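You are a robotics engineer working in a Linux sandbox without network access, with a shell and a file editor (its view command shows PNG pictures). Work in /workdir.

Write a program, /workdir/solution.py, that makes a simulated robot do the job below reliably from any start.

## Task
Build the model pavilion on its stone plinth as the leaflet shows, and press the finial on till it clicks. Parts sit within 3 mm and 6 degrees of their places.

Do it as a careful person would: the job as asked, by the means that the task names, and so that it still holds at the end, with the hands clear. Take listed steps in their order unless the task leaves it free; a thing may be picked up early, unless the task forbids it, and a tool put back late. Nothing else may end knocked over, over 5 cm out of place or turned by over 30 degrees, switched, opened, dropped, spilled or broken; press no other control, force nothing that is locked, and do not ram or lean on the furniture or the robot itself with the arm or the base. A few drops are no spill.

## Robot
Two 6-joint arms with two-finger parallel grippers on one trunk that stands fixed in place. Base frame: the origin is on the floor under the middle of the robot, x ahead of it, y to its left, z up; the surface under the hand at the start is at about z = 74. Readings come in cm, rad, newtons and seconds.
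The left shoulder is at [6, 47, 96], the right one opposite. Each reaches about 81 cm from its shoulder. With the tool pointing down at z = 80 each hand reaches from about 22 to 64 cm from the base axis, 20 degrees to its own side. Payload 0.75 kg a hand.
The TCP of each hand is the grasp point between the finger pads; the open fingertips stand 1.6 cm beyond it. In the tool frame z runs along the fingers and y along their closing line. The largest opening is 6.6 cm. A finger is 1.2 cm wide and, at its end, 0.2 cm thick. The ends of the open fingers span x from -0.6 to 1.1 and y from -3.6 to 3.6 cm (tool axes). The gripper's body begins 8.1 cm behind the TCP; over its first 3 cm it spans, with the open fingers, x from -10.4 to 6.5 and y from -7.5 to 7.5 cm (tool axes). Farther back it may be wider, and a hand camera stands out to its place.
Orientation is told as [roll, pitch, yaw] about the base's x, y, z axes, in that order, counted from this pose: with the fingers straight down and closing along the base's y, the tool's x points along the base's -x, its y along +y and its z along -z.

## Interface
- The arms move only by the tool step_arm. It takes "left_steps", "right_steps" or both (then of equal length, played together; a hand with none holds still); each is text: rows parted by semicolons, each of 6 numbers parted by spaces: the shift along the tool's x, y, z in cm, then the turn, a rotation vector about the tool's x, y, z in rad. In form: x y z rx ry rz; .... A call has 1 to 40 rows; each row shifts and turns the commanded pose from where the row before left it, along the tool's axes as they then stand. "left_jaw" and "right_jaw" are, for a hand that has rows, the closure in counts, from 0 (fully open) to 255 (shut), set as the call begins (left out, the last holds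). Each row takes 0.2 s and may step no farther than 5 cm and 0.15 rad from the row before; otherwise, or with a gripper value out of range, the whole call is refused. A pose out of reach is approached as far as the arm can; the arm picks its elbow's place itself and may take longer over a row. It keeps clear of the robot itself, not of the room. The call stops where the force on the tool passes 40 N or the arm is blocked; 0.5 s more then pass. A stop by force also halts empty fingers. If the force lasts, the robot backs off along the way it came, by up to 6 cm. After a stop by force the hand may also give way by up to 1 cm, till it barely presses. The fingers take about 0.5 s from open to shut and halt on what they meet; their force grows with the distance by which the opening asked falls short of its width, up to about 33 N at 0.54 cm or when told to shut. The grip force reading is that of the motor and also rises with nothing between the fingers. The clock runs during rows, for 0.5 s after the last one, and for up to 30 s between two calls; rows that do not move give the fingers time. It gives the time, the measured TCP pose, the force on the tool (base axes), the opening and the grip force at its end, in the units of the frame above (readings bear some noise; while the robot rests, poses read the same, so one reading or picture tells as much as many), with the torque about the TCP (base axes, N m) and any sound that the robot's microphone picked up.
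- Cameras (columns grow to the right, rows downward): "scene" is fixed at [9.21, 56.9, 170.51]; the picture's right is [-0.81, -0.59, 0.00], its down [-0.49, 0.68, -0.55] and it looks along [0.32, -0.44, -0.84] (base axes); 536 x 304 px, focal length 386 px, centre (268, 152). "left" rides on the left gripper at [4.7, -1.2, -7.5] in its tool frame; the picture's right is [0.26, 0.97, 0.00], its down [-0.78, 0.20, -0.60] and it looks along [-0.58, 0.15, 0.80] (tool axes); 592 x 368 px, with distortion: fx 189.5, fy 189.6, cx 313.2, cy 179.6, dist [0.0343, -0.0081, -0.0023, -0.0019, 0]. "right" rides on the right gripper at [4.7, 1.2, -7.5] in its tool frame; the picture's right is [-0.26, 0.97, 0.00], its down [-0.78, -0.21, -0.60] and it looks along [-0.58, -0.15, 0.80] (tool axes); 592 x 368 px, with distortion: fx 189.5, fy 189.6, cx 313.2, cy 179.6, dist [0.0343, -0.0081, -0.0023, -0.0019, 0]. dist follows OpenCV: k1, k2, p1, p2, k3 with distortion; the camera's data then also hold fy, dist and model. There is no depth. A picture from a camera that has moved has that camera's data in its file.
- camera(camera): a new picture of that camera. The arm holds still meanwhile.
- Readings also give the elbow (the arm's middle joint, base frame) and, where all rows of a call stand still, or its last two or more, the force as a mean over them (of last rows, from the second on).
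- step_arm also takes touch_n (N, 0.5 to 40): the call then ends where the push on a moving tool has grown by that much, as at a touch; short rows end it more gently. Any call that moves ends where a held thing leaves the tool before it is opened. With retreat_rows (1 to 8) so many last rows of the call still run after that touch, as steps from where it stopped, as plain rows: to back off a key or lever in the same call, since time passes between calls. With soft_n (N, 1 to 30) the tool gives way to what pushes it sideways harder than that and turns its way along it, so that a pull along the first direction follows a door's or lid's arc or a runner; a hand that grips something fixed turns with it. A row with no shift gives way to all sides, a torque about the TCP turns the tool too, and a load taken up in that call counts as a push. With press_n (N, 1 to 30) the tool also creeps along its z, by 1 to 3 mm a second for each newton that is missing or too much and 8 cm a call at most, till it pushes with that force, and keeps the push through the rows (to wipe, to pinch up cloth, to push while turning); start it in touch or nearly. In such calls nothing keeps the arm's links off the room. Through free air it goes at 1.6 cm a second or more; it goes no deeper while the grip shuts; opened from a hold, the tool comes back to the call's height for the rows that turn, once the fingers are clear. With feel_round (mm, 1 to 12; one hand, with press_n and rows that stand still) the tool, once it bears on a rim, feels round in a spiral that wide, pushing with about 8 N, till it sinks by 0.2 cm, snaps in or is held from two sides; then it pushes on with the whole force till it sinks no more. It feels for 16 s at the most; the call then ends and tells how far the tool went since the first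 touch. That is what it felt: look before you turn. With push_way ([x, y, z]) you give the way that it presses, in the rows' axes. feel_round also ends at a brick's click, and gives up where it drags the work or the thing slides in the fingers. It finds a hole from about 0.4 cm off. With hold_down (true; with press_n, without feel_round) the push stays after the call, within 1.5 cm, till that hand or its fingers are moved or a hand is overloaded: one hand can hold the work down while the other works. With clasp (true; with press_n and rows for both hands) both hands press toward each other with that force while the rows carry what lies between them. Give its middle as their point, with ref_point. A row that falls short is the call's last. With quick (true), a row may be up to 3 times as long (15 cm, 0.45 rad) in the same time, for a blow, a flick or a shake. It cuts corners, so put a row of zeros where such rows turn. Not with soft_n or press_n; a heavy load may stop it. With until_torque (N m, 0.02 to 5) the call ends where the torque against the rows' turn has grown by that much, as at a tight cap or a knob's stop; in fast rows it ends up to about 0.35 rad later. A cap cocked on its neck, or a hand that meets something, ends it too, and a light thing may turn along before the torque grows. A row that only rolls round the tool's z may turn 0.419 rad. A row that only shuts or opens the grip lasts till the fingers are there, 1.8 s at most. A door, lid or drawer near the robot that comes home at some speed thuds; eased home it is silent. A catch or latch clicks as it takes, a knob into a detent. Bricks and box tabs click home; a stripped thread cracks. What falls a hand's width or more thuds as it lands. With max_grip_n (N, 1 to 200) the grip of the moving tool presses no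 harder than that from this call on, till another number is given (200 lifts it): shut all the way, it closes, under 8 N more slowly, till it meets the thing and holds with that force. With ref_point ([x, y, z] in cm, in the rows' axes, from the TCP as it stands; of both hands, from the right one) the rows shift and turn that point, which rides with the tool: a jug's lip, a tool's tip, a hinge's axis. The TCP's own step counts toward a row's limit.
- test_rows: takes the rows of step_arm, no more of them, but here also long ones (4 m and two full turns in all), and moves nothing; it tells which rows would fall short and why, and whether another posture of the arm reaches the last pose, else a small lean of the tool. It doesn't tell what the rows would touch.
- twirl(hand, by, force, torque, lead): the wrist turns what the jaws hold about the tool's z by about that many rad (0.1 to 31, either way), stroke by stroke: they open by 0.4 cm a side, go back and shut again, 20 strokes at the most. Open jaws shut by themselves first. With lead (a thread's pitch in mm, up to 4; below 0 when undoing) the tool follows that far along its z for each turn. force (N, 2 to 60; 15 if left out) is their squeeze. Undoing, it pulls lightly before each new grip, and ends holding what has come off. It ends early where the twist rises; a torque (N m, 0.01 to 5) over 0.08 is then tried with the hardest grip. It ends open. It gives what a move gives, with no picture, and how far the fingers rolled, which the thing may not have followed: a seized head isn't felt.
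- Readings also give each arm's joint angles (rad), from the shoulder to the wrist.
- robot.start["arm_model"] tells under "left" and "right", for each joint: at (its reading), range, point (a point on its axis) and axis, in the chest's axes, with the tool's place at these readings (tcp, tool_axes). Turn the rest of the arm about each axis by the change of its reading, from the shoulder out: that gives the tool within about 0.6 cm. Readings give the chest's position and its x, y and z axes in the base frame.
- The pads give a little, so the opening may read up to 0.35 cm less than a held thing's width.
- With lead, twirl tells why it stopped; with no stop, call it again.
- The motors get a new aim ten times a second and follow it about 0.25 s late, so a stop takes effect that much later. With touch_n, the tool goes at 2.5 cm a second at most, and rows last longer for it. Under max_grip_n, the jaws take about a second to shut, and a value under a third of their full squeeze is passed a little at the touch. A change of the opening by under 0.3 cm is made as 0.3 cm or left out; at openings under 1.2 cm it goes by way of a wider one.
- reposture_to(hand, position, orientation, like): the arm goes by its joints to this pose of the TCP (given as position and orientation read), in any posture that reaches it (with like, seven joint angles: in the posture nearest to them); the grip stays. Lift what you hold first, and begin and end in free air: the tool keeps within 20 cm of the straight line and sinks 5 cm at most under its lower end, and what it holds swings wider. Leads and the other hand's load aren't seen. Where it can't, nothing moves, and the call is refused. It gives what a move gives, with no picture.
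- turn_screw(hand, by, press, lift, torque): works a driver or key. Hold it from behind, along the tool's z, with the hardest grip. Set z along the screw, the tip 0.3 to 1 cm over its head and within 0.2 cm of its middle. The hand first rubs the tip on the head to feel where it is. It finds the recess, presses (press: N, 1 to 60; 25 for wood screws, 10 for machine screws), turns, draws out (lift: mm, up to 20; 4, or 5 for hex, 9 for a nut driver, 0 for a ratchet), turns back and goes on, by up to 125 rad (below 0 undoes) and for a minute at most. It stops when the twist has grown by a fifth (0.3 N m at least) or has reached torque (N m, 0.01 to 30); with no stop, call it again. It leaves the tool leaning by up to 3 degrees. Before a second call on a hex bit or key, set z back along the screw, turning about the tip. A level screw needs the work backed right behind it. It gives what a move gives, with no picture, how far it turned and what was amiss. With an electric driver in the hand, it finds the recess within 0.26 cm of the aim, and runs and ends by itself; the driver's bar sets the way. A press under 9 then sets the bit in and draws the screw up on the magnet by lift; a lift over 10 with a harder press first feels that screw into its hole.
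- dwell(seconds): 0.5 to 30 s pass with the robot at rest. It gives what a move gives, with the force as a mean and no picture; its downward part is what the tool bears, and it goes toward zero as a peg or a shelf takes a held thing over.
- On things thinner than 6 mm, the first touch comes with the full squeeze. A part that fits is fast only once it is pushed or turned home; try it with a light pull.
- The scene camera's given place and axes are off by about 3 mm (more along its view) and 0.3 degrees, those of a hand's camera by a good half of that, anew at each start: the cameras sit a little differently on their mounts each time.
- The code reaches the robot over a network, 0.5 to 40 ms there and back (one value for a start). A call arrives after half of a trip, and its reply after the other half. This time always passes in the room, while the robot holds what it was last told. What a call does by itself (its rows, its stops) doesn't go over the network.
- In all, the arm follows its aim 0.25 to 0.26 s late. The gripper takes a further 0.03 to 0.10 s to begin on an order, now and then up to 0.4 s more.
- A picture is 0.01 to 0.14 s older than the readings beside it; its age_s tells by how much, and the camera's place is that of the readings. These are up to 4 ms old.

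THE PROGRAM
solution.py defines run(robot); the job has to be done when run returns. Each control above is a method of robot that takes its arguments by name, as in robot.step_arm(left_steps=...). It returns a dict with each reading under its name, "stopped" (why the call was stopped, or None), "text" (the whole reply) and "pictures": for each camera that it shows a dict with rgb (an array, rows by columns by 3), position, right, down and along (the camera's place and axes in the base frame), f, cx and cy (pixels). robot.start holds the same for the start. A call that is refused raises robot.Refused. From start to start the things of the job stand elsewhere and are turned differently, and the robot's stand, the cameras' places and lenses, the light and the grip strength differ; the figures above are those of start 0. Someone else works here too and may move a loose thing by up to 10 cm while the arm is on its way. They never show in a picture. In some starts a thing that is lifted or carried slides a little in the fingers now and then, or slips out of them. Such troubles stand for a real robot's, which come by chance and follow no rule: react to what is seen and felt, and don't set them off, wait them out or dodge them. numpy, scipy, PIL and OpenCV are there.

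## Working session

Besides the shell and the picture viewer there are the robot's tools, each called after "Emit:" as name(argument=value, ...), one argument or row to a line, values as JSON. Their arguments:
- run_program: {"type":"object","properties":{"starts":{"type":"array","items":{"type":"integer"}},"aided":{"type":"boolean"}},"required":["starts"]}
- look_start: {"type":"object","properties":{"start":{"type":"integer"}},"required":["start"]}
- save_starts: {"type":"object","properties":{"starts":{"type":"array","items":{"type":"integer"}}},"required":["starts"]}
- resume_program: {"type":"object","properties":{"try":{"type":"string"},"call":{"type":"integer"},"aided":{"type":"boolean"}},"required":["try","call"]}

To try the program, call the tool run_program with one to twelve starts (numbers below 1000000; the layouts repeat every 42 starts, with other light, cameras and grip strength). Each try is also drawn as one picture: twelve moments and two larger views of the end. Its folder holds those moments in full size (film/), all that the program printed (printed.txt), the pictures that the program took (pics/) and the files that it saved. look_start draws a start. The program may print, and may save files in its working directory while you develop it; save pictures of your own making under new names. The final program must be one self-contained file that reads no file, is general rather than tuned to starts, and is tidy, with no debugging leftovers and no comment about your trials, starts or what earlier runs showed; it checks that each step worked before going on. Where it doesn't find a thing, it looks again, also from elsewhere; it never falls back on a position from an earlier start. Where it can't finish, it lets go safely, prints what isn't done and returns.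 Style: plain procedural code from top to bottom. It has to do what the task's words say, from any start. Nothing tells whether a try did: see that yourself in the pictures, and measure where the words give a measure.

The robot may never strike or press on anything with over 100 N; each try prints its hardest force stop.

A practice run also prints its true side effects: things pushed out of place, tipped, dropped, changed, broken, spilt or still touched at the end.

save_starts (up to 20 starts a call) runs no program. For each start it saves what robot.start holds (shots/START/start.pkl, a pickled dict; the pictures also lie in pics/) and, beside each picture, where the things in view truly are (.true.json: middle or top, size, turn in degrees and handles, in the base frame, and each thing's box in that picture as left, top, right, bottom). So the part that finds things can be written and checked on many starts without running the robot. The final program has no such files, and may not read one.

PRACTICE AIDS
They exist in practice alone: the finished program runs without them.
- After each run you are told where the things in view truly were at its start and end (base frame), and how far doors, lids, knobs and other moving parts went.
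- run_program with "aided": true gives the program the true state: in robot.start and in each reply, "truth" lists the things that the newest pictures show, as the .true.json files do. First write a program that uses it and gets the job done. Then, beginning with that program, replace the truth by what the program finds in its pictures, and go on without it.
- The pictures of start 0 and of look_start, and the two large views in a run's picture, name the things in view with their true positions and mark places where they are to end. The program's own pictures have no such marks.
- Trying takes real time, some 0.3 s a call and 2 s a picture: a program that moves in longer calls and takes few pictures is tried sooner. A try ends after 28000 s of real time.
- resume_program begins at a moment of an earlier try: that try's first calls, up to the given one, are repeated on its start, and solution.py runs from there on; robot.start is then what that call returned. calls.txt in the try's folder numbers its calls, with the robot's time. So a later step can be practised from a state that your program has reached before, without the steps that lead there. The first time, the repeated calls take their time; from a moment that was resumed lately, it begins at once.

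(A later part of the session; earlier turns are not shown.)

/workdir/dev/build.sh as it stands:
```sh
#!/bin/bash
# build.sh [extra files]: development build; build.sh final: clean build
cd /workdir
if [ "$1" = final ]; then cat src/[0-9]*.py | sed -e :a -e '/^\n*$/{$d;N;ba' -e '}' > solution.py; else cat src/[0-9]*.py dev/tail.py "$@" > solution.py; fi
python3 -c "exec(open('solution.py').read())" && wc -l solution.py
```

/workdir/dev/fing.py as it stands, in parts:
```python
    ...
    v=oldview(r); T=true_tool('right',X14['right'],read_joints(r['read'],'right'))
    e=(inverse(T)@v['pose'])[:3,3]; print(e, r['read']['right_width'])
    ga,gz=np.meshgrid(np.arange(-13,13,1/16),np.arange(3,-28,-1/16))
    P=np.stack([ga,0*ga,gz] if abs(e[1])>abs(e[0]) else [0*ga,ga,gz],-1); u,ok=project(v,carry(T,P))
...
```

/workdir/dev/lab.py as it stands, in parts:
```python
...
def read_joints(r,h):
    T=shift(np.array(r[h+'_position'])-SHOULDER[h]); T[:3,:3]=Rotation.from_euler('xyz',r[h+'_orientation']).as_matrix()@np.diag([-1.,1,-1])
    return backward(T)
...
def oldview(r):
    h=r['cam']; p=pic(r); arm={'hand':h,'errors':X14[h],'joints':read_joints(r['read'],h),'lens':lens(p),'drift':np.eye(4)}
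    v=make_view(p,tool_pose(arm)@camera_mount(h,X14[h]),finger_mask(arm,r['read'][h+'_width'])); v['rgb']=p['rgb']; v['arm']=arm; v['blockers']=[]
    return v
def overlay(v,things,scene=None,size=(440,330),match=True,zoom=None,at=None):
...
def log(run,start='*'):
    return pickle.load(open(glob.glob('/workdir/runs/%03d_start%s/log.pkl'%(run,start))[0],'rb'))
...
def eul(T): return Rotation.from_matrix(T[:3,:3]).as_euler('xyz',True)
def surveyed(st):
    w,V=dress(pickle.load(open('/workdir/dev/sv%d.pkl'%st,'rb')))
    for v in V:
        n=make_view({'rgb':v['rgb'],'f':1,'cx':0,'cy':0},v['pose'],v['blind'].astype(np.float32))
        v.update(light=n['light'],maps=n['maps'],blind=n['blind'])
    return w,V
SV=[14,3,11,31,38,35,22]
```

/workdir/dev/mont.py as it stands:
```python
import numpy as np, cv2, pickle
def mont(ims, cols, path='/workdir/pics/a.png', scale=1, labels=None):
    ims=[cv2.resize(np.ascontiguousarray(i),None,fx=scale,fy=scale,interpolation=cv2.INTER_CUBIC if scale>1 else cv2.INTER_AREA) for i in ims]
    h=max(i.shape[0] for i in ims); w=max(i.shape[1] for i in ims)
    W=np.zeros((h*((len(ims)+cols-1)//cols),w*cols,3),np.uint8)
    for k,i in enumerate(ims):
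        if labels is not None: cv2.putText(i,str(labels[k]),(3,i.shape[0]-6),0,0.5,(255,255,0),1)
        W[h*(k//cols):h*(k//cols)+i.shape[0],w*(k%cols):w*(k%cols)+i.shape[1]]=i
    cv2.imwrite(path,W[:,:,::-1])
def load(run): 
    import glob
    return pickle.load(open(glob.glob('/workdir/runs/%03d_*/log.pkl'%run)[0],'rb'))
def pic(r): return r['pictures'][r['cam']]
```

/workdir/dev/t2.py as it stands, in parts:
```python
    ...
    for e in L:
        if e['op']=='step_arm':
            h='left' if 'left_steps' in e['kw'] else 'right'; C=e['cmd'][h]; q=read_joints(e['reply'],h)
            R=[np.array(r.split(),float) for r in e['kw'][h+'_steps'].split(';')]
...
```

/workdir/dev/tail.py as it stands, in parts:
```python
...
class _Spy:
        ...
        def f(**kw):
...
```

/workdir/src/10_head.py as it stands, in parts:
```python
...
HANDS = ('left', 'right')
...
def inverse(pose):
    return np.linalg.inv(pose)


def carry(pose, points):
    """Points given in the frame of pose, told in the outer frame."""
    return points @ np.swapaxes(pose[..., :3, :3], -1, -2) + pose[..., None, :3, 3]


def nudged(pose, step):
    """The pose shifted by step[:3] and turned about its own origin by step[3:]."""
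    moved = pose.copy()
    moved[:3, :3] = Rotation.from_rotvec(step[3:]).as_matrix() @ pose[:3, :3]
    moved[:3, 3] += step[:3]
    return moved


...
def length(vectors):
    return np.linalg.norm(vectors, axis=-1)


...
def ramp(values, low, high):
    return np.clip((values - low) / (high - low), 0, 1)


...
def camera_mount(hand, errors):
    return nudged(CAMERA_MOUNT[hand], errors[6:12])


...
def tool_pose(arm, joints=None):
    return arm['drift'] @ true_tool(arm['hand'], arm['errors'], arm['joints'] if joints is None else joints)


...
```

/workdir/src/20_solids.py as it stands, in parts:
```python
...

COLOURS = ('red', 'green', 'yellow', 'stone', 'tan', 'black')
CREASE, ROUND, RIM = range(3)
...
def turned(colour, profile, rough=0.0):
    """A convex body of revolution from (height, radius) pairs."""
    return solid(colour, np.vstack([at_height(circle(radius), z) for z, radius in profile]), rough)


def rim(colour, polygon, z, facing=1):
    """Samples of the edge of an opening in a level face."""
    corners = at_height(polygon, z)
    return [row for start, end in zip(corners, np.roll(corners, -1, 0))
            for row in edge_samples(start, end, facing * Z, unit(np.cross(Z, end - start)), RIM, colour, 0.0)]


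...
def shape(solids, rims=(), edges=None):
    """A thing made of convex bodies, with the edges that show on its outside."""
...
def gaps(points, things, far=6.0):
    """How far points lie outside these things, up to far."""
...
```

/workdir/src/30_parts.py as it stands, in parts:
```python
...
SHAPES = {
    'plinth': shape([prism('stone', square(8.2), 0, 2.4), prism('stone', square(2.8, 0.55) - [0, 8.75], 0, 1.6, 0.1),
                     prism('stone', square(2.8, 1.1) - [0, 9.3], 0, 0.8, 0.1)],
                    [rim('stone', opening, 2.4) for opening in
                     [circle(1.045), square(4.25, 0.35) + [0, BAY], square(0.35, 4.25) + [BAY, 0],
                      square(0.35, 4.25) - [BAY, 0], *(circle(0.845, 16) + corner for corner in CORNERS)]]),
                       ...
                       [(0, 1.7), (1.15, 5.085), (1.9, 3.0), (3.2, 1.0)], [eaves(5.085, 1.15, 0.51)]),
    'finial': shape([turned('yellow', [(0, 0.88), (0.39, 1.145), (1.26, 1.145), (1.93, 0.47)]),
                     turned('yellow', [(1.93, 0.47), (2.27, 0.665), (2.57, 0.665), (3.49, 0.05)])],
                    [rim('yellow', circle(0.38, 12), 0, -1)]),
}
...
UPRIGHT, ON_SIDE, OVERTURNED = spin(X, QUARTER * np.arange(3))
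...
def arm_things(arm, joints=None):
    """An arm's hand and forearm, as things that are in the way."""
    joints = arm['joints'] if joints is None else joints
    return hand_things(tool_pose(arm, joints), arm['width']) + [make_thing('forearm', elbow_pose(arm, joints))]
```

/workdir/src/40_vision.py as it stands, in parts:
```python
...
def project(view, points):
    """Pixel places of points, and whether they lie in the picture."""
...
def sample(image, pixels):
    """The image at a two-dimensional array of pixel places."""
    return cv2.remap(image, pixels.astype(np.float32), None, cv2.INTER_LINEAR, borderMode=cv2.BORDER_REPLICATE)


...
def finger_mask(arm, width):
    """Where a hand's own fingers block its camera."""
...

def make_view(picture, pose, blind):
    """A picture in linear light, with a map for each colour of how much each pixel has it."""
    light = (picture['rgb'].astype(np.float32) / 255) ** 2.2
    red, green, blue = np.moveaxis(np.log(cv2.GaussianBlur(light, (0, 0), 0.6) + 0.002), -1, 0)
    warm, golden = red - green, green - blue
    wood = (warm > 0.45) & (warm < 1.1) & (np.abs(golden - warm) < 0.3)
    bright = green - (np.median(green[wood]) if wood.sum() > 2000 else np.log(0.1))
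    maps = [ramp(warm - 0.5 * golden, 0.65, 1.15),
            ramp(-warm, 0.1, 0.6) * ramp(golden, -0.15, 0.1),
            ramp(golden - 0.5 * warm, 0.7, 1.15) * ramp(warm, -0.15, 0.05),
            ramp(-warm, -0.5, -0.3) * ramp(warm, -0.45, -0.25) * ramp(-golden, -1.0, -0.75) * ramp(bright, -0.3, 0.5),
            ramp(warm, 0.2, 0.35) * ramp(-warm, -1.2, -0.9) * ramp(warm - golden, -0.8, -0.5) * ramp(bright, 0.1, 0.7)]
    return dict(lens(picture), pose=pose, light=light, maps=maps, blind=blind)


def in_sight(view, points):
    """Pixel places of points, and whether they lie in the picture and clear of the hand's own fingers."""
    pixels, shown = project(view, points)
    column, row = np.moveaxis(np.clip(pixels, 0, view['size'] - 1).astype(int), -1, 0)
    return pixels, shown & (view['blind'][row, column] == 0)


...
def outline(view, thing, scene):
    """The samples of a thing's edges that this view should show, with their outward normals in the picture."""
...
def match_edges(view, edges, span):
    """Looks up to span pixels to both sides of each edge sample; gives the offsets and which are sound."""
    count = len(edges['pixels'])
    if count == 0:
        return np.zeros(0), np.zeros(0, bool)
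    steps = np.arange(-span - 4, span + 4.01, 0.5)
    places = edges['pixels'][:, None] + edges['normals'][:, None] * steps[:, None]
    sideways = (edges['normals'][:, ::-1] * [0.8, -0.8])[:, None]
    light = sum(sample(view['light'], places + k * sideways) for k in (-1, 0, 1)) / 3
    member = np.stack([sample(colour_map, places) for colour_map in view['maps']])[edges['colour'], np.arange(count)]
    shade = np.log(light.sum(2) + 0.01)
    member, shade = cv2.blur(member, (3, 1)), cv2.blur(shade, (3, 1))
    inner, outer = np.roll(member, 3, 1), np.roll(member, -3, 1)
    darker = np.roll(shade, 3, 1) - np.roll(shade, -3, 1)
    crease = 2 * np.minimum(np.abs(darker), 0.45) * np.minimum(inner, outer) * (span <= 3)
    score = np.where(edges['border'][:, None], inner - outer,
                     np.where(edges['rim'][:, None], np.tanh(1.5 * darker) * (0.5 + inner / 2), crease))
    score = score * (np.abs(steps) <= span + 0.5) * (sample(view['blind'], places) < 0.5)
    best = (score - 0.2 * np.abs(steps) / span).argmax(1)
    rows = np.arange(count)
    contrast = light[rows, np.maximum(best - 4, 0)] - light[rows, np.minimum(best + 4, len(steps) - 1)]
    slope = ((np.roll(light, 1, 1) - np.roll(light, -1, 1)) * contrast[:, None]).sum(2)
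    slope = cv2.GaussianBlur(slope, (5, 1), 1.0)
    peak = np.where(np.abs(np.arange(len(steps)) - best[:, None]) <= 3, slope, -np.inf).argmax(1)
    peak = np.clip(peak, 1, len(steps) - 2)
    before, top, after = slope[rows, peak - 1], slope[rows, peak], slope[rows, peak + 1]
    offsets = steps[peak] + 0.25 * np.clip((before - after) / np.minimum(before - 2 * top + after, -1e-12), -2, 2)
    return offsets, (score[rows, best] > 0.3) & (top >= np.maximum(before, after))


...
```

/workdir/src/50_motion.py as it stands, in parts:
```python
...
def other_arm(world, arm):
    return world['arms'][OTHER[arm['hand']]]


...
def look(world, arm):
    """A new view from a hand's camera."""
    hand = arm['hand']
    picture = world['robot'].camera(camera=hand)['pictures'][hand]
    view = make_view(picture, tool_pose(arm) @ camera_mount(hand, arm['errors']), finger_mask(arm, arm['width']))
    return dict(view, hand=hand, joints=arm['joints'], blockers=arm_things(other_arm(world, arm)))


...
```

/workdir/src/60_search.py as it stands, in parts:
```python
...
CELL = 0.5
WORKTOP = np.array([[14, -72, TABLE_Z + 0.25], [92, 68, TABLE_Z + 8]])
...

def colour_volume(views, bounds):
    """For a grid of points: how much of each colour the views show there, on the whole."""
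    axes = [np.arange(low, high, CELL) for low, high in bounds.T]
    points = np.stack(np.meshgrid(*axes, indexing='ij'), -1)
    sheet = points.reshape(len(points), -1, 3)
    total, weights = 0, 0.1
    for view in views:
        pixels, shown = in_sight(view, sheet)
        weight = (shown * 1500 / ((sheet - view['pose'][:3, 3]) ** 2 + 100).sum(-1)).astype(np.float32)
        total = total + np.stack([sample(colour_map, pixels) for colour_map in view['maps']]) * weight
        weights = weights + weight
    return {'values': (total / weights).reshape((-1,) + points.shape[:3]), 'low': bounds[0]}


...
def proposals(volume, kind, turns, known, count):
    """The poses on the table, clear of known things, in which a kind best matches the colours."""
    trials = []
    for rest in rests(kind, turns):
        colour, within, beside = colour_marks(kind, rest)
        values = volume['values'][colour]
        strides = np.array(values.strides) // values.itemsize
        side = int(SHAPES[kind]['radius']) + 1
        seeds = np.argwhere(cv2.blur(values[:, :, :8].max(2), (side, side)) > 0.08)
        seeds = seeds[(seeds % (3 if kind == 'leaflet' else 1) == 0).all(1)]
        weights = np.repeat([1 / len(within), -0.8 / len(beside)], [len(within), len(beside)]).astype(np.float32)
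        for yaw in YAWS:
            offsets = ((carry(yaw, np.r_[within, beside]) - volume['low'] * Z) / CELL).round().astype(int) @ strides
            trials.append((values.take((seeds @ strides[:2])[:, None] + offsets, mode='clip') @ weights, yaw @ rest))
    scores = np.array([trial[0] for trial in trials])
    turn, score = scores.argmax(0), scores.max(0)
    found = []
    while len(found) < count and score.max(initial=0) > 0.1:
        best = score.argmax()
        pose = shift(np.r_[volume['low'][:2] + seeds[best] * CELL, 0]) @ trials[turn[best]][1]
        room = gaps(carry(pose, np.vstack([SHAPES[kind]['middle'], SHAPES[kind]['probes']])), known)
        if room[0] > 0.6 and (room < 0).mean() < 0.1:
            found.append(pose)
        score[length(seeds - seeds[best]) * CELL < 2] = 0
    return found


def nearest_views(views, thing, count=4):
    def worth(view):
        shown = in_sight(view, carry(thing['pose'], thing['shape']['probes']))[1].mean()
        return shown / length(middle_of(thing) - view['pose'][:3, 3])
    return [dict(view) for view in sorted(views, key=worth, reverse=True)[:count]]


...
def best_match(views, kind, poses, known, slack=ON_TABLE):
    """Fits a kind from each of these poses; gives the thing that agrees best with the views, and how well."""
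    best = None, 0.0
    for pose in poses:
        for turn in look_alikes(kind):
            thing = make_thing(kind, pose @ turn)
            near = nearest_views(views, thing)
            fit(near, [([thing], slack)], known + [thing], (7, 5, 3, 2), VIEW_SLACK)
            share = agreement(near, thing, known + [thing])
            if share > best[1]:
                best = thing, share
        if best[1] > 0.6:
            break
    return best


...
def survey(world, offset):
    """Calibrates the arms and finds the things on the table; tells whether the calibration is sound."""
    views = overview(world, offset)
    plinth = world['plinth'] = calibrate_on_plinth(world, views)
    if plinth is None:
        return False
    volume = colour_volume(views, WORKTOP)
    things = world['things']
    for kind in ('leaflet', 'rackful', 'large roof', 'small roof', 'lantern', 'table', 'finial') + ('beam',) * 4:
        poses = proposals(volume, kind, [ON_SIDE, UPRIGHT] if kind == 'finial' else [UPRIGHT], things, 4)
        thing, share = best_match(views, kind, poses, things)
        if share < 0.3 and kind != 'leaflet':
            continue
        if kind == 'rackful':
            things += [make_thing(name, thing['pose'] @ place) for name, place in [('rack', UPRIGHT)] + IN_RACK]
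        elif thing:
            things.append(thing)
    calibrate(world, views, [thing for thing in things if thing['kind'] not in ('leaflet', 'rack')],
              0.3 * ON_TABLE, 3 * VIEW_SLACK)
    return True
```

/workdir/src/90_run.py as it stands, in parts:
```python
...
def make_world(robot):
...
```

View /workdir/pics/a.png

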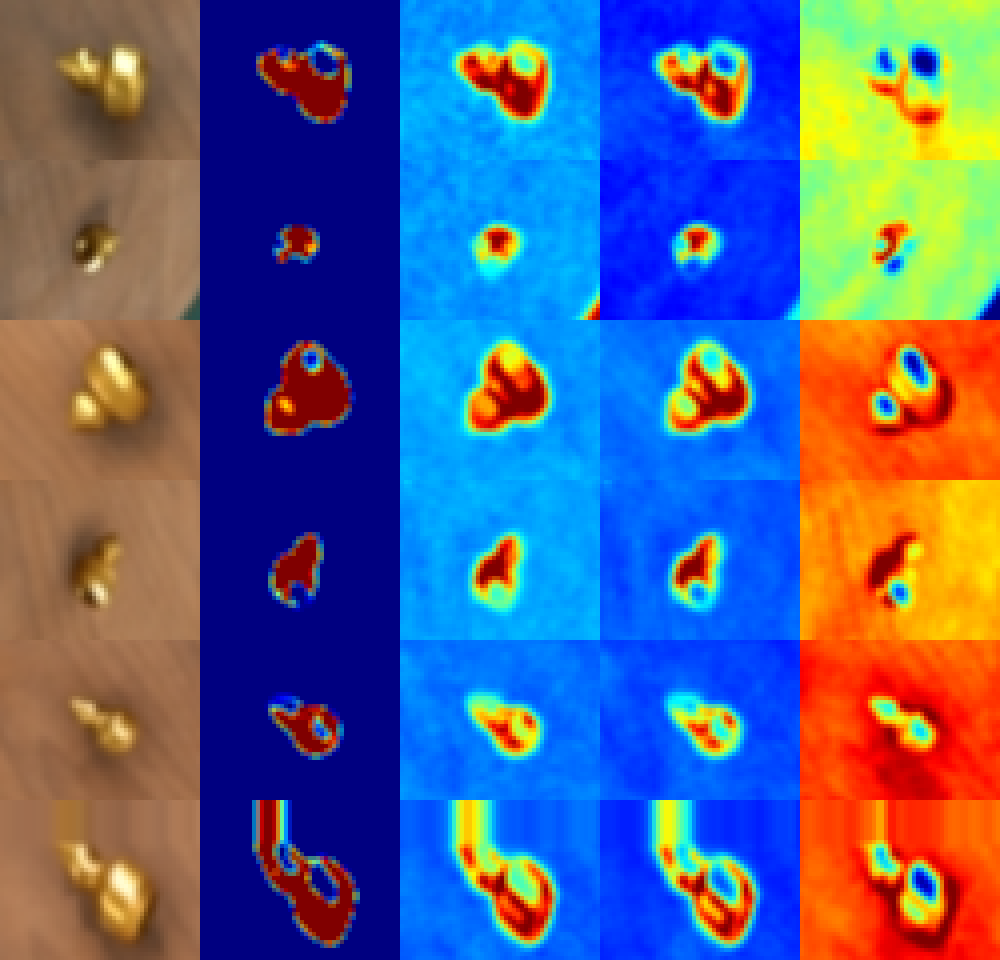

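```bash
cd /workdir && cat > dev/ed.py <<'E'
def rep(path,a,b,n=1):
    path='/workdir/src/'+[f for f in __import__('os').listdir('/workdir/src') if f.startswith(str(path))][0]
    s=open(path).read(); assert s.count(a)==n,(path,s.count(a),a[:60]); open(path,'w').write(s.replace(a,b))
def fn(path,name,b):
    """replace a whole top-level function"""
    import re
    path='/workdir/src/'+[f for f in __import__('os').listdir('/workdir/src') if f.startswith(str(path))][0]
    s=open(path).read(); m=re.search(r'^def %s\(.*?\n\n\n'%name,s,re.S|re.M); assert m,name
    open(path,'w').write(s[:m.start()]+(b.strip('\n')+'\n\n\n' if b.strip() else '')+s[m.end():])
E
cat > dev/t.py <<'E'
from ed import *
rep(20,"'stone', 'tan', 'black')","'stone', 'tan', 'gold', 'black')")
rep(30,"""shape([turned('yellow', [(0, 0.88), (0.39, 1.145), (1.26, 1.145), (1.93, 0.47)]),
                     turned('yellow', [(1.93, 0.47), (2.27, 0.665), (2.57, 0.665), (3.49, 0.05)])],
                    [rim('yellow',""","""shape([turned('gold', [(0, 0.88), (0.39, 1.145), (1.26, 1.145), (1.93, 0.47)]),
                     turned('gold', [(1.93, 0.47), (2.27, 0.665), (2.57, 0.665), (3.49, 0.05)])],
                    [rim('gold',""")
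rep(40,"""    bright = green - (np.median(green[wood]) if wood.sum() > 2000 else np.log(0.1))
""","""    level, cast = np.median([green[wood], (golden - warm)[wood]], 1) if wood.sum() > 2000 else (np.log(0.1), 0)
    bright = green - level
""")
rep(40,"""* ramp(bright, 0.1, 0.7)]
""","""* ramp(bright, 0.1, 0.7),
            ramp(golden - warm - cast, 0.15, 0.85) * ramp(warm, -0.15, 0.0)]
""")
rep(40,"""    slope = cv2.GaussianBlur(slope, (5, 1), 1.0)
""","""    shiny = edges['border'] & (edges['colour'] == COLOURS.index('gold'))
    slope[shiny] = -np.gradient(member, axis=1)[shiny]
    slope = cv2.GaussianBlur(slope, (5, 1), 1.0)
""")
fn(40,'finger_mask','''
def silhouette(view, things):
    """The pixels that these things cover, and a little more."""
    mask = np.zeros(view['size'][::-1], np.uint8)
    for thing in things:
        for body in thing['shape']['solids']:
            pixels, shown = project(view, carry(thing['pose'], np.vstack([body['points'], body['edges'][:, :3]])))
            if shown.any():
                near = (np.abs(pixels - view['centre']) < 2 * view['size']).all(1)
                cv2.fillConvexPoly(mask, cv2.convexHull(pixels[near].round().astype(np.int32)), 1)
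    return cv2.dilate(mask, np.ones((7, 7), np.uint8)).astype(np.float32)
''')
rep(40,"def make_view(picture, pose, blind):","def make_view(picture, pose):")
rep(40,"maps=maps, blind=blind)","maps=maps)")
rep(50,"""    view = make_view(picture, tool_pose(arm) @ camera_mount(hand, arm['errors']), finger_mask(arm, arm['width']))
    return dict(view, hand=hand, joints=arm['joints'], blockers=arm_things(other_arm(world, arm)))""",
"""    view = make_view(picture, tool_pose(arm) @ camera_mount(hand, arm['errors']))
    return dict(view, hand=hand, joints=arm['joints'], blind=silhouette(view, arm_things(arm)[:2]),
                blockers=arm_things(other_arm(world, arm)))""")
fn(60,'colour_volume','''
def colour_volume(views, bounds, known=()):
    """For a grid of points: how much of each colour the views show there, beside the known things."""
    axes = [np.arange(low, high, CELL) for low, high in bounds.T]
    points = np.stack(np.meshgrid(*axes, indexing='ij'), -1)
    sheet = points.reshape(len(points), -1, 3)
    total, weights = 0, 0.1
    for view in views:
        pixels, shown = in_sight(dict(view, blind=view['blind'] + silhouette(view, known)), sheet)
        weight = (shown * 1500 / ((sheet - view['pose'][:3, 3]) ** 2 + 100).sum(-1)).astype(np.float32)
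        total = total + np.stack([sample(colour_map, pixels) for colour_map in view['maps']]) * weight
        weights = weights + weight
    return {'values': (total / weights).reshape((-1,) + points.shape[:3]), 'low': bounds[0]}


def stands_clear(kind, pose, known):
    room = gaps(carry(pose, np.vstack([SHAPES[kind]['middle'], SHAPES[kind]['probes']])), known)
    return room[0] > 0.6 and (room < 0).mean() < 0.1
''')
rep(60,"""        room = gaps(carry(pose, np.vstack([SHAPES[kind]['middle'], SHAPES[kind]['probes']])), known)
        if room[0] > 0.6 and (room < 0).mean() < 0.1:
""","""        if stands_clear(kind, pose, known):
""")
rep(60,"""            if share > best[1]:
                best = thing, share
        if best[1] > 0.6""","""            if share > best[1] and stands_clear(kind, thing['pose'], known):
                best = thing, share
        if best[1] > 0.6""")
rep(60,"""'table', 'finial') + ('beam',) * 4:
""","""'table', *['beam'] * 4, 'finial'):
        if kind == 'finial':
            volume = colour_volume(views, WORKTOP, things)
""")
E
cd dev && python3 t.py && cd .. && python3 - <<'E'
s=open('/workdir/dev/lab.py').read()
s=s.replace("v['pose'],v['blind'].astype(np.float32))\n        v.update(light=n['light'],maps=n['maps'],blind=n['blind'])","v['pose'])\n        v.update(light=n['light'],maps=n['maps'],blind=v['blind'].astype(np.float32))")
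open('/workdir/dev/lab.py','w').write(s)
E
cat > dev/t.py <<'E'
exec(open('/workdir/dev/lab.py').read())
ims=[]
for st in SV:
    w,V=surveyed(st); th=[t for t in w['things'] if t['kind']!='finial']
    if st==14:
        v=V[0]; a=dict(w['arms'][v['hand']],joints=v['joints']); print(abs(silhouette(v,arm_things(a)[:2])-v['blind']).sum(),v['blind'].sum())
    vol=colour_volume(V,WORKTOP,th); P=proposals(vol,'finial',[ON_SIDE,UPRIGHT],th,4)
    x,s=best_match(V,'finial',P,th); print(st,[p[:2,3].round(0) for p in P],x['pose'][:3,3],eul(x['pose']),s)
    nv=nearest_views(V,x)
    ims+= [overlay(v,[x],th+[x],size=(160,130)) for v in nv[:2]]
mont(ims,7,'pics/a.png')
E
python3 dev/t.py
```

```text
4304.0 87751.0
14 [array([ 40., -56.]), array([ 40., -55.]), array([91., 43.]), array([ 92., -67.])] [ 38.88  -54.467  75.145] [90.    -0.    44.715] 0.6294820717131474
3 [array([ 30., -26.]), array([ 32., -25.]), array([ 31., -26.]), array([88., 37.])] [ 30.303 -25.896  75.145] [ 90.      0.    110.025] 0.7174887892376681
11 [array([ 54., -62.]), array([ 54., -61.]), array([92., 28.]), array([91., 22.])] [ 51.991 -61.764  75.145] [90.     0.    91.245] 0.8473895582329317
31 [array([ 49., -43.]), array([ 49., -41.]), array([ 48., -41.]), array([ 49., -42.])] [ 48.193 -40.538  75.145] [90.     0.    27.217] 0.7905982905982906
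38 [array([ 29., -21.]), array([ 28., -20.]), array([ 28., -20.]), array([91., 48.])] [ 29.054 -21.353  75.145] [  90.      -0.    -133.383] 0.6521739130434783
35 [array([ 29., -22.]), array([ 29., -21.]), array([91., 37.]), array([91., 38.])] [ 29.067 -21.996  75.145] [  90.       0.    -171.947] 0.7948717948717948
22 [array([ 42., -48.]), array([ 44., -47.]), array([ 43., -47.]), array([87., 39.])] [ 42.24  -47.688  75.145] [ 90.     -0.    111.984] 0.9158878504672897
```

View /workdir/pics/a.png

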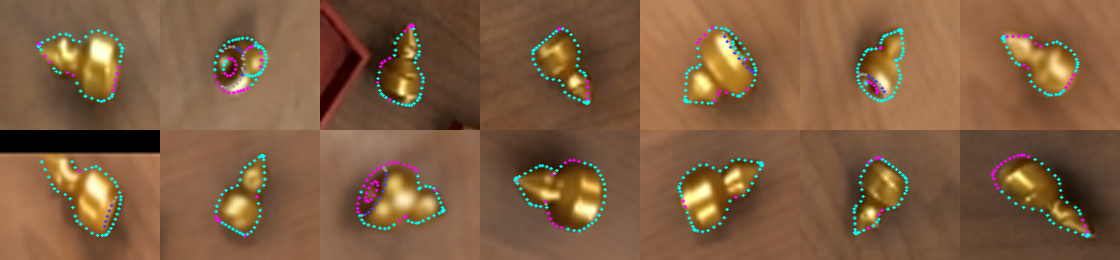

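```bash
cd /workdir/dev && cat > t.py <<'E'
from ed import *
rep(40,"""            pixels, shown = project(view, carry(thing['pose'], np.vstack([body['points'], body['edges'][:, :3]])))
            if shown.any():
                near = (np.abs(pixels - view['centre']) < 2 * view['size']).all(1)
                cv2.fillConvexPoly(mask, cv2.convexHull(pixels[near].round().astype(np.int32)), 1)
""","""            points = carry(thing['pose'], body['points'])
            if ((points - view['pose'][:3, 3]) @ view['pose'][:3, 2]).max() > 1:
                cv2.fillConvexPoly(mask, cv2.convexHull(project(view, points)[0].round().astype(np.int32)), 1)
""")
exec(open('/workdir/dev/lab.py').read())
w,V=surveyed(14)
for v in V[0],V[7]:
    a=dict(w['arms'][v['hand']],joints=v['joints']); m=silhouette(v,arm_things(a)[:2]); print(abs(m-v['blind']).sum(),v['blind'].sum(),a['width'])
L=log(14,3)
Q=np.array([e['reply']['left_joint angles'] for e in L if e['op']=='step_arm' and 'left_steps' in e['kw']])
J=np.array([read_joints(e['reply'],'left') for e in L if e['op']=='step_arm' and 'left_steps' in e['kw']])
print((J/(2*np.pi/4096)%1).round(2))
E
python3 t.py; cd ..; cat > dev/x1.py <<'E'
def trial(robot):
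    world=make_world(robot)
    print(survey(world,0),len(world['things']))
E
dev/build.sh dev/x1.py
```

```text
4440.0 87751.0 6.6
1211.0 82064.0 6.6
[[0.07 0.98 0.36 0.23 0.45 0.01]
 [0.05 0.75 0.22 0.62 0.61 0.37]
 [0.96 0.05 0.21 0.03 0.61 0.63]
 [0.16 0.25 0.29 0.04 0.15 0.78]
 [0.08 0.88 0.74 0.77 0.6  0.35]
 [0.11 0.95 0.   0.13 0.59 0.07]
 [0.44 0.83 0.56 0.4  0.93 0.98]
 [0.5  0.81 0.71 0.95 0.23 0.36]
 [0.2  0.4  0.19 0.46 0.65 0.87]
 [0.78 0.87 0.27 0.96 0.01 0.14]
 [0.82 0.11 0.84 0.54 0.11 0.66]]
1040 solution.py
```

Emit:
run_program(
  starts=[0,1,2,4,5,6,8,9,10,12,15,16],
)

```text
start 0: the program ran to its end; ended at 117 s after 44 calls; force stops 0; side effects: none; picture: runs/015_start0/film.png
truly, at the start (base frame, cm): 
truly, at the end (base frame, cm): 
True 19
calls 44 pictures 20 cpu 45 real 312

start 1: the program did not end by itself; ended at 107 s after 43 calls; force stops 0; side effects: none; picture: runs/015_start1/film.png
truly, at the start (base frame, cm): 
truly, at the end (base frame, cm):

start 2: the program ran to its end; ended at 120 s after 44 calls; force stops 0; side effects: none; picture: runs/015_start2/film.png
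truly, at the start (base frame, cm): 
truly, at the end (base frame, cm): 
True 19
calls 44 pictures 20 cpu 47 real 323

start 4: the program ran to its end; ended at 120 s after 44 calls; force stops 0; side effects: none; picture: runs/015_start4/film.png
truly, at the start (base frame, cm): 
truly, at the end (base frame, cm): 
True 19
calls 44 pictures 20 cpu 51 real 324

start 5: the program did not end by itself; ended at 117 s after 44 calls; force stops 0; side effects: none; picture: runs/015_start5/film.png
truly, at the start (base frame, cm): 
truly, at the end (base frame, cm):

start 6: the program ran to its end; ended at 117 s after 44 calls; force stops 0; side effects: none; picture: runs/015_start6/film.png
truly, at the start (base frame, cm): 
truly, at the end (base frame, cm): 
True 19
calls 44 pictures 20 cpu 45 real 306

start 8: the program ran to its end; ended at 120 s after 45 calls; force stops 0; side effects: none; picture: runs/015_start8/film.png
truly, at the start (base frame, cm): 
truly, at the end (base frame, cm): 
True 19
calls 45 pictures 20 cpu 44 real 305

start 9: the program ran to its end; ended at 115 s after 44 calls; force stops 0; side effects: none; picture: runs/015_start9/film.png
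truly, at the start (base frame, cm): 
truly, at the end (base frame, cm): 
True 19
calls 44 pictures 20 cpu 51 real 322

start 10: the program did not end by itself; ended at 116 s after 44 calls; force stops 0; side effects: none; picture: runs/015_start10/film.png
truly, at the start (base frame, cm): 
truly, at the end (base frame, cm):

start 12: the program ran to its end; ended at 121 s after 44 calls; force stops 0; side effects: none; picture: runs/015_start12/film.png
truly, at the start (base frame, cm): 
truly, at the end (base frame, cm): 
True 19
calls 44 pictures 20 cpu 48 real 308

start 15: the program ran to its end; ended at 110 s after 44 calls; force stops 0; side effects: none; picture: runs/015_start15/film.png
truly, at the start (base frame, cm): 
truly, at the end (base frame, cm): 
True 19
calls 44 pictures 20 cpu 47 real 311

start 16: the program ran to its end; ended at 114 s after 44 calls; force stops 0; side effects: none; picture: runs/015_start16/film.png
truly, at the start (base frame, cm): 
truly, at the end (base frame, cm): 
True 19
calls 44 pictures 20 cpu 46 real 314
```

```bash
cd /workdir; ls -la --time-style=full-iso runs/015_start1 | head; cat runs/015_start1/printed.txt; tail -3 runs/015_start1/calls.txt | cut -c1-200; dmesg 2>/dev/null | tail -5; cat /sys/fs/cgroup/memory.events /sys/fs/cgroup/memory.max /sys/fs/cgroup/memory.peak 2>/dev/null; free -m; ls -la --time-style=full-iso runs/015_*/printed.txt | cut -c30-; df -h /workdir | tail -1
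```

```text
total 1352
drwxr-xr-x  4 agent agent    4096 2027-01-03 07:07:42.589255225 +0000 .
drwxr-xr-x 33 agent agent    4096 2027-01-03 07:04:04.101403076 +0000 ..
-rw-r--r--  1 agent agent     769 1970-01-01 00:00:00.000000000 +0000 calls.txt
drwxr-xr-x  2 agent agent    4096 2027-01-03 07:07:41.985255252 +0000 film
-rw-r--r--  1 agent agent 1310159 1970-01-01 00:00:00.000000000 +0000 film.png
drwxr-xr-x  2 agent agent    4096 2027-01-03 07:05:17.049261761 +0000 pics
-rw-r--r--  1 agent agent       0 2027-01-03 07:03:33.716243271 +0000 printed.txt
-rw-r--r--  1 agent agent   51467 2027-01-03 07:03:33.298676317 +0000 solution.py
41 100.7 s camera
42 107.1 s step_arm
43 107.1 s camera
               total        used        free      shared  buff/cache   available
Mem:            3984         348        3545          13         310        3636
Swap:              0           0           0
027-01-03 07:09:16.001251030 +0000 runs/015_start0/printed.txt
027-01-03 07:03:33.716243271 +0000 runs/015_start1/printed.txt
027-01-03 07:03:47.221265795 +0000 runs/015_start10/printed.txt
027-01-03 07:09:16.561251005 +0000 runs/015_start12/printed.txt
027-01-03 07:09:17.809250949 +0000 runs/015_start15/printed.txt
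027-01-03 07:08:50.173252190 +0000 runs/015_start16/printed.txt
027-01-03 07:09:10.525251276 +0000 runs/015_start2/printed.txt
027-01-03 07:09:00.769251714 +0000 runs/015_start4/printed.txt
027-01-03 07:03:48.813265724 +0000 runs/015_start5/printed.txt
027-01-03 07:09:15.965251032 +0000 runs/015_start6/printed.txt
027-01-03 07:08:41.829252565 +0000 runs/015_start8/printed.txt
027-01-03 07:09:12.741251177 +0000 runs/015_start9/printed.txt
/dev/vda        252G  2.3G   79G   3% /
```

```bash
cd /workdir/dev; cat > t.py <<'E'
from ed import *
fn(40,'fit','''
def leverage(view, edges, origin):
    """By how many pixels each edge sample moves outward with a step of its thing about origin, and of the view."""
    points = edges['points']
    pull = ((project(view, points + 0.001 * np.eye(3)[:, None])[0] - edges['pixels']) * edges['normals']).sum(2).T / 0.001
    return np.c_[pull, np.cross(points - origin, pull), -pull, np.cross(view['pose'][:3, 3] - points, pull)]


def evidence(edges, rows, weight):
    """The normal matrix of these rows, less what a common shift or swelling of the edges would explain."""
    common = np.c_[0.1 * edges['normals'], 0.3 * edges['border'], 0.3 * edges['rim']]
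    shared = (common.T * weight) @ rows
    return (rows.T * weight) @ rows - shared.T @ np.linalg.solve((common.T * weight) @ common + np.eye(4), shared)


def fit(views, groups, scene, spans, view_slack):
    """Moves rigid groups of things, and the views, till the things' edges lie on those in the pictures.

    A group is (things, slack): slack is a 6 x 6 matrix whose columns are the steps by which the group
    may be off, about the origin of its first thing. view_slack tells the same of each camera as six figures.
    Gives the information matrix of all steps, in units of their slack. A span of 0 only foretells it.
    """
    slacks = [slack for _, slack in groups] + [np.diag(row) for row in np.broadcast_to(view_slack, (len(views), 6))]
    total = np.zeros(6 * len(slacks))
    for span in spans:
        blocks = []
        for v, view in enumerate(views, len(groups)):
            for g, (things, slack) in enumerate(groups):
                for thing in things:
                    edges = outline(view, thing, scene)
                    offsets, sound = match_edges(view, edges, span)
                    if sound.any():
                        rows = leverage(view, edges, things[0]['pose'][:3, 3])
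                        blocks.append((edges, np.c_[rows[:, :6] @ slack, rows[:, 6:] @ slacks[v], offsets],
                                       sound / ((0.15 + 0.15 * (span or 2)) ** 2 + edges['rough'] ** 2),
                                       np.r_[6 * g:6 * g + 6, 6 * v:6 * v + 6, -1]))
        step = np.zeros(len(total))
        for softness in (6, 3, 2, 1.5, 1.5) if span else (1,):
            normal = np.zeros((len(total) + 1,) * 2)
            for edges, rows, weight, index in blocks:
                miss = rows @ np.r_[step, -1][index]
                normal[np.ix_(index, index)] += evidence(edges, rows, weight / (1 + weight * (miss / softness) ** 2) ** 2)
            step = np.linalg.solve(normal[:-1, :-1] + np.eye(len(total)), normal[:-1, -1] - total)
        total += step
        moves = [slack @ part for slack, part in zip(slacks, step.reshape(-1, 6))]
        for (things, _), move in zip(groups, moves):
            motion = nudged(things[0]['pose'], move) @ inverse(things[0]['pose'])
            for thing in things:
                thing['pose'] = motion @ thing['pose']
        for view, move in zip(views, moves[len(groups):]):
            view['pose'] = nudged(view['pose'], move)
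    return normal[:-1, :-1]
''')
rep(40,"""    if count == 0:
        return np.zeros(0), np.zeros(0, bool)""","""    if count == 0 or span == 0:
        return np.zeros(count), edges['border'] | edges['rim']""")
E
python3 t.py; export OMP_NUM_THREADS=1 OPENBLAS_NUM_THREADS=1; cp sv14.pkl sv100.pkl; python3 mk.py 13:14 & python3 mk.py 15:2; wait; cd ..; dev/build.sh dev/x1.py; cat > dev/t.py <<'E'
exec(open('/workdir/dev/lab.py').read())
import resource; print(resource.getrusage(0).ru_maxrss//1000)
a=surveyed(14)[0]; b=surveyed(100)[0]
for h in HANDS: print(a['arms'][h]['errors']-b['arms'][h]['errors'])
print(np.array([length((x['pose']-y['pose'])[:3,3]) for x,y in zip(a['things'],b['things'])]))
E
python3 dev/t.py
```

```text
14 True 19 27s 270 MB pl86 le35 ra42 co78 co75 co85 co79 ra73 ra75 ra80 la91 sm80 la47 ta78 be62 be75 be63 be80 fi58
2 True 19 30s 259 MB pl90 le40 ra63 co72 co85 co77 co76 ra81 ra72 ra79 la81 sm88 la74 ta85 be73 be80 be78 be80 fi80
1053 solution.py
98
[-0.001 -0.     0.001 -0.     0.    -0.    -0.022 -0.006  0.001 -0.     0.     0.     0.033 -0.003 -0.06  -0.001 -0.    -0.   ]
[-0.001  0.002 -0.002  0.     0.     0.    -0.003 -0.004 -0.003  0.     0.001  0.    -0.073 -0.028  0.087 -0.     0.    -0.   ]
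[ 0.054  0.095  0.018  0.048  0.054  0.052  0.053  0.049  0.035  0.033  0.108  0.11   0.098  0.09  10.714 10.604  0.074  0.079  0.141]
```

Emit:
run_program(
  starts=[1,5,10,20,21,23,24,25,27,28,29,30],
)

```text
start 1: the program ran to its end; ended at 107 s after 43 calls; force stops 0; side effects: none; picture: runs/016_start1/film.png
truly, at the start (base frame, cm): 
truly, at the end (base frame, cm): 
True 19
calls 43 pictures 20 cpu 41 real 196

start 5: the program ran to its end; ended at 114 s after 43 calls; force stops 0; side effects: none; picture: runs/016_start5/film.png
truly, at the start (base frame, cm): 
truly, at the end (base frame, cm): 
True 19
calls 43 pictures 20 cpu 43 real 256

start 10: the program ran to its end; ended at 117 s after 44 calls; force stops 0; side effects: none; picture: runs/016_start10/film.png
truly, at the start (base frame, cm): 
truly, at the end (base frame, cm): 
True 19
calls 44 pictures 20 cpu 45 real 267

start 20: the program ran to its end; ended at 115 s after 43 calls; force stops 0; side effects: none; picture: runs/016_start20/film.png
truly, at the start (base frame, cm): 
truly, at the end (base frame, cm): 
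True 19
calls 43 pictures 20 cpu 43 real 249

start 21: the program ran to its end; ended at 116 s after 44 calls; force stops 0; side effects: none; picture: runs/016_start21/film.png
truly, at the start (base frame, cm): 
truly, at the end (base frame, cm): 
True 19
calls 44 pictures 20 cpu 43 real 250

start 23: the program ran to its end; ended at 119 s after 44 calls; force stops 0; side effects: none; picture: runs/016_start23/film.png
truly, at the start (base frame, cm): 
truly, at the end (base frame, cm): 
True 19
calls 44 pictures 20 cpu 44 real 272

start 24: the program ran to its end; ended at 116 s after 44 calls; force stops 0; side effects: none; picture: runs/016_start24/film.png
truly, at the start (base frame, cm): 
truly, at the end (base frame, cm): 
True 19
calls 44 pictures 20 cpu 42 real 252

start 25: the program ran to its end; ended at 119 s after 44 calls; force stops 0; side effects: none; picture: runs/016_start25/film.png
truly, at the start (base frame, cm): 
truly, at the end (base frame, cm): 
True 19
calls 44 pictures 20 cpu 44 real 265

start 27: the program ran to its end; ended at 116 s after 44 calls; force stops 0; side effects: none; picture: runs/016_start27/film.png
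truly, at the start (base frame, cm): 
truly, at the end (base frame, cm): 
True 19
calls 44 pictures 20 cpu 41 real 253

start 28: the program ran to its end; ended at 116 s after 44 calls; force stops 0; side effects: none; picture: runs/016_start28/film.png
truly, at the start (base frame, cm): 
truly, at the end (base frame, cm): 
True 19
calls 44 pictures 20 cpu 42 real 245

start 29: the program ran to its end; ended at 113 s after 43 calls; force stops 0; side effects: none; picture: runs/016_start29/film.png
truly, at the start (base frame, cm): 
truly, at the end (base frame, cm): 
True 19
calls 43 pictures 20 cpu 44 real 252

start 30: the program ran to its end; ended at 116 s after 44 calls; force stops 0; side effects: none; picture: runs/016_start30/film.png
truly, at the start (base frame, cm): 
truly, at the end (base frame, cm): 
True 19
calls 44 pictures 20 cpu 42 real 249
```

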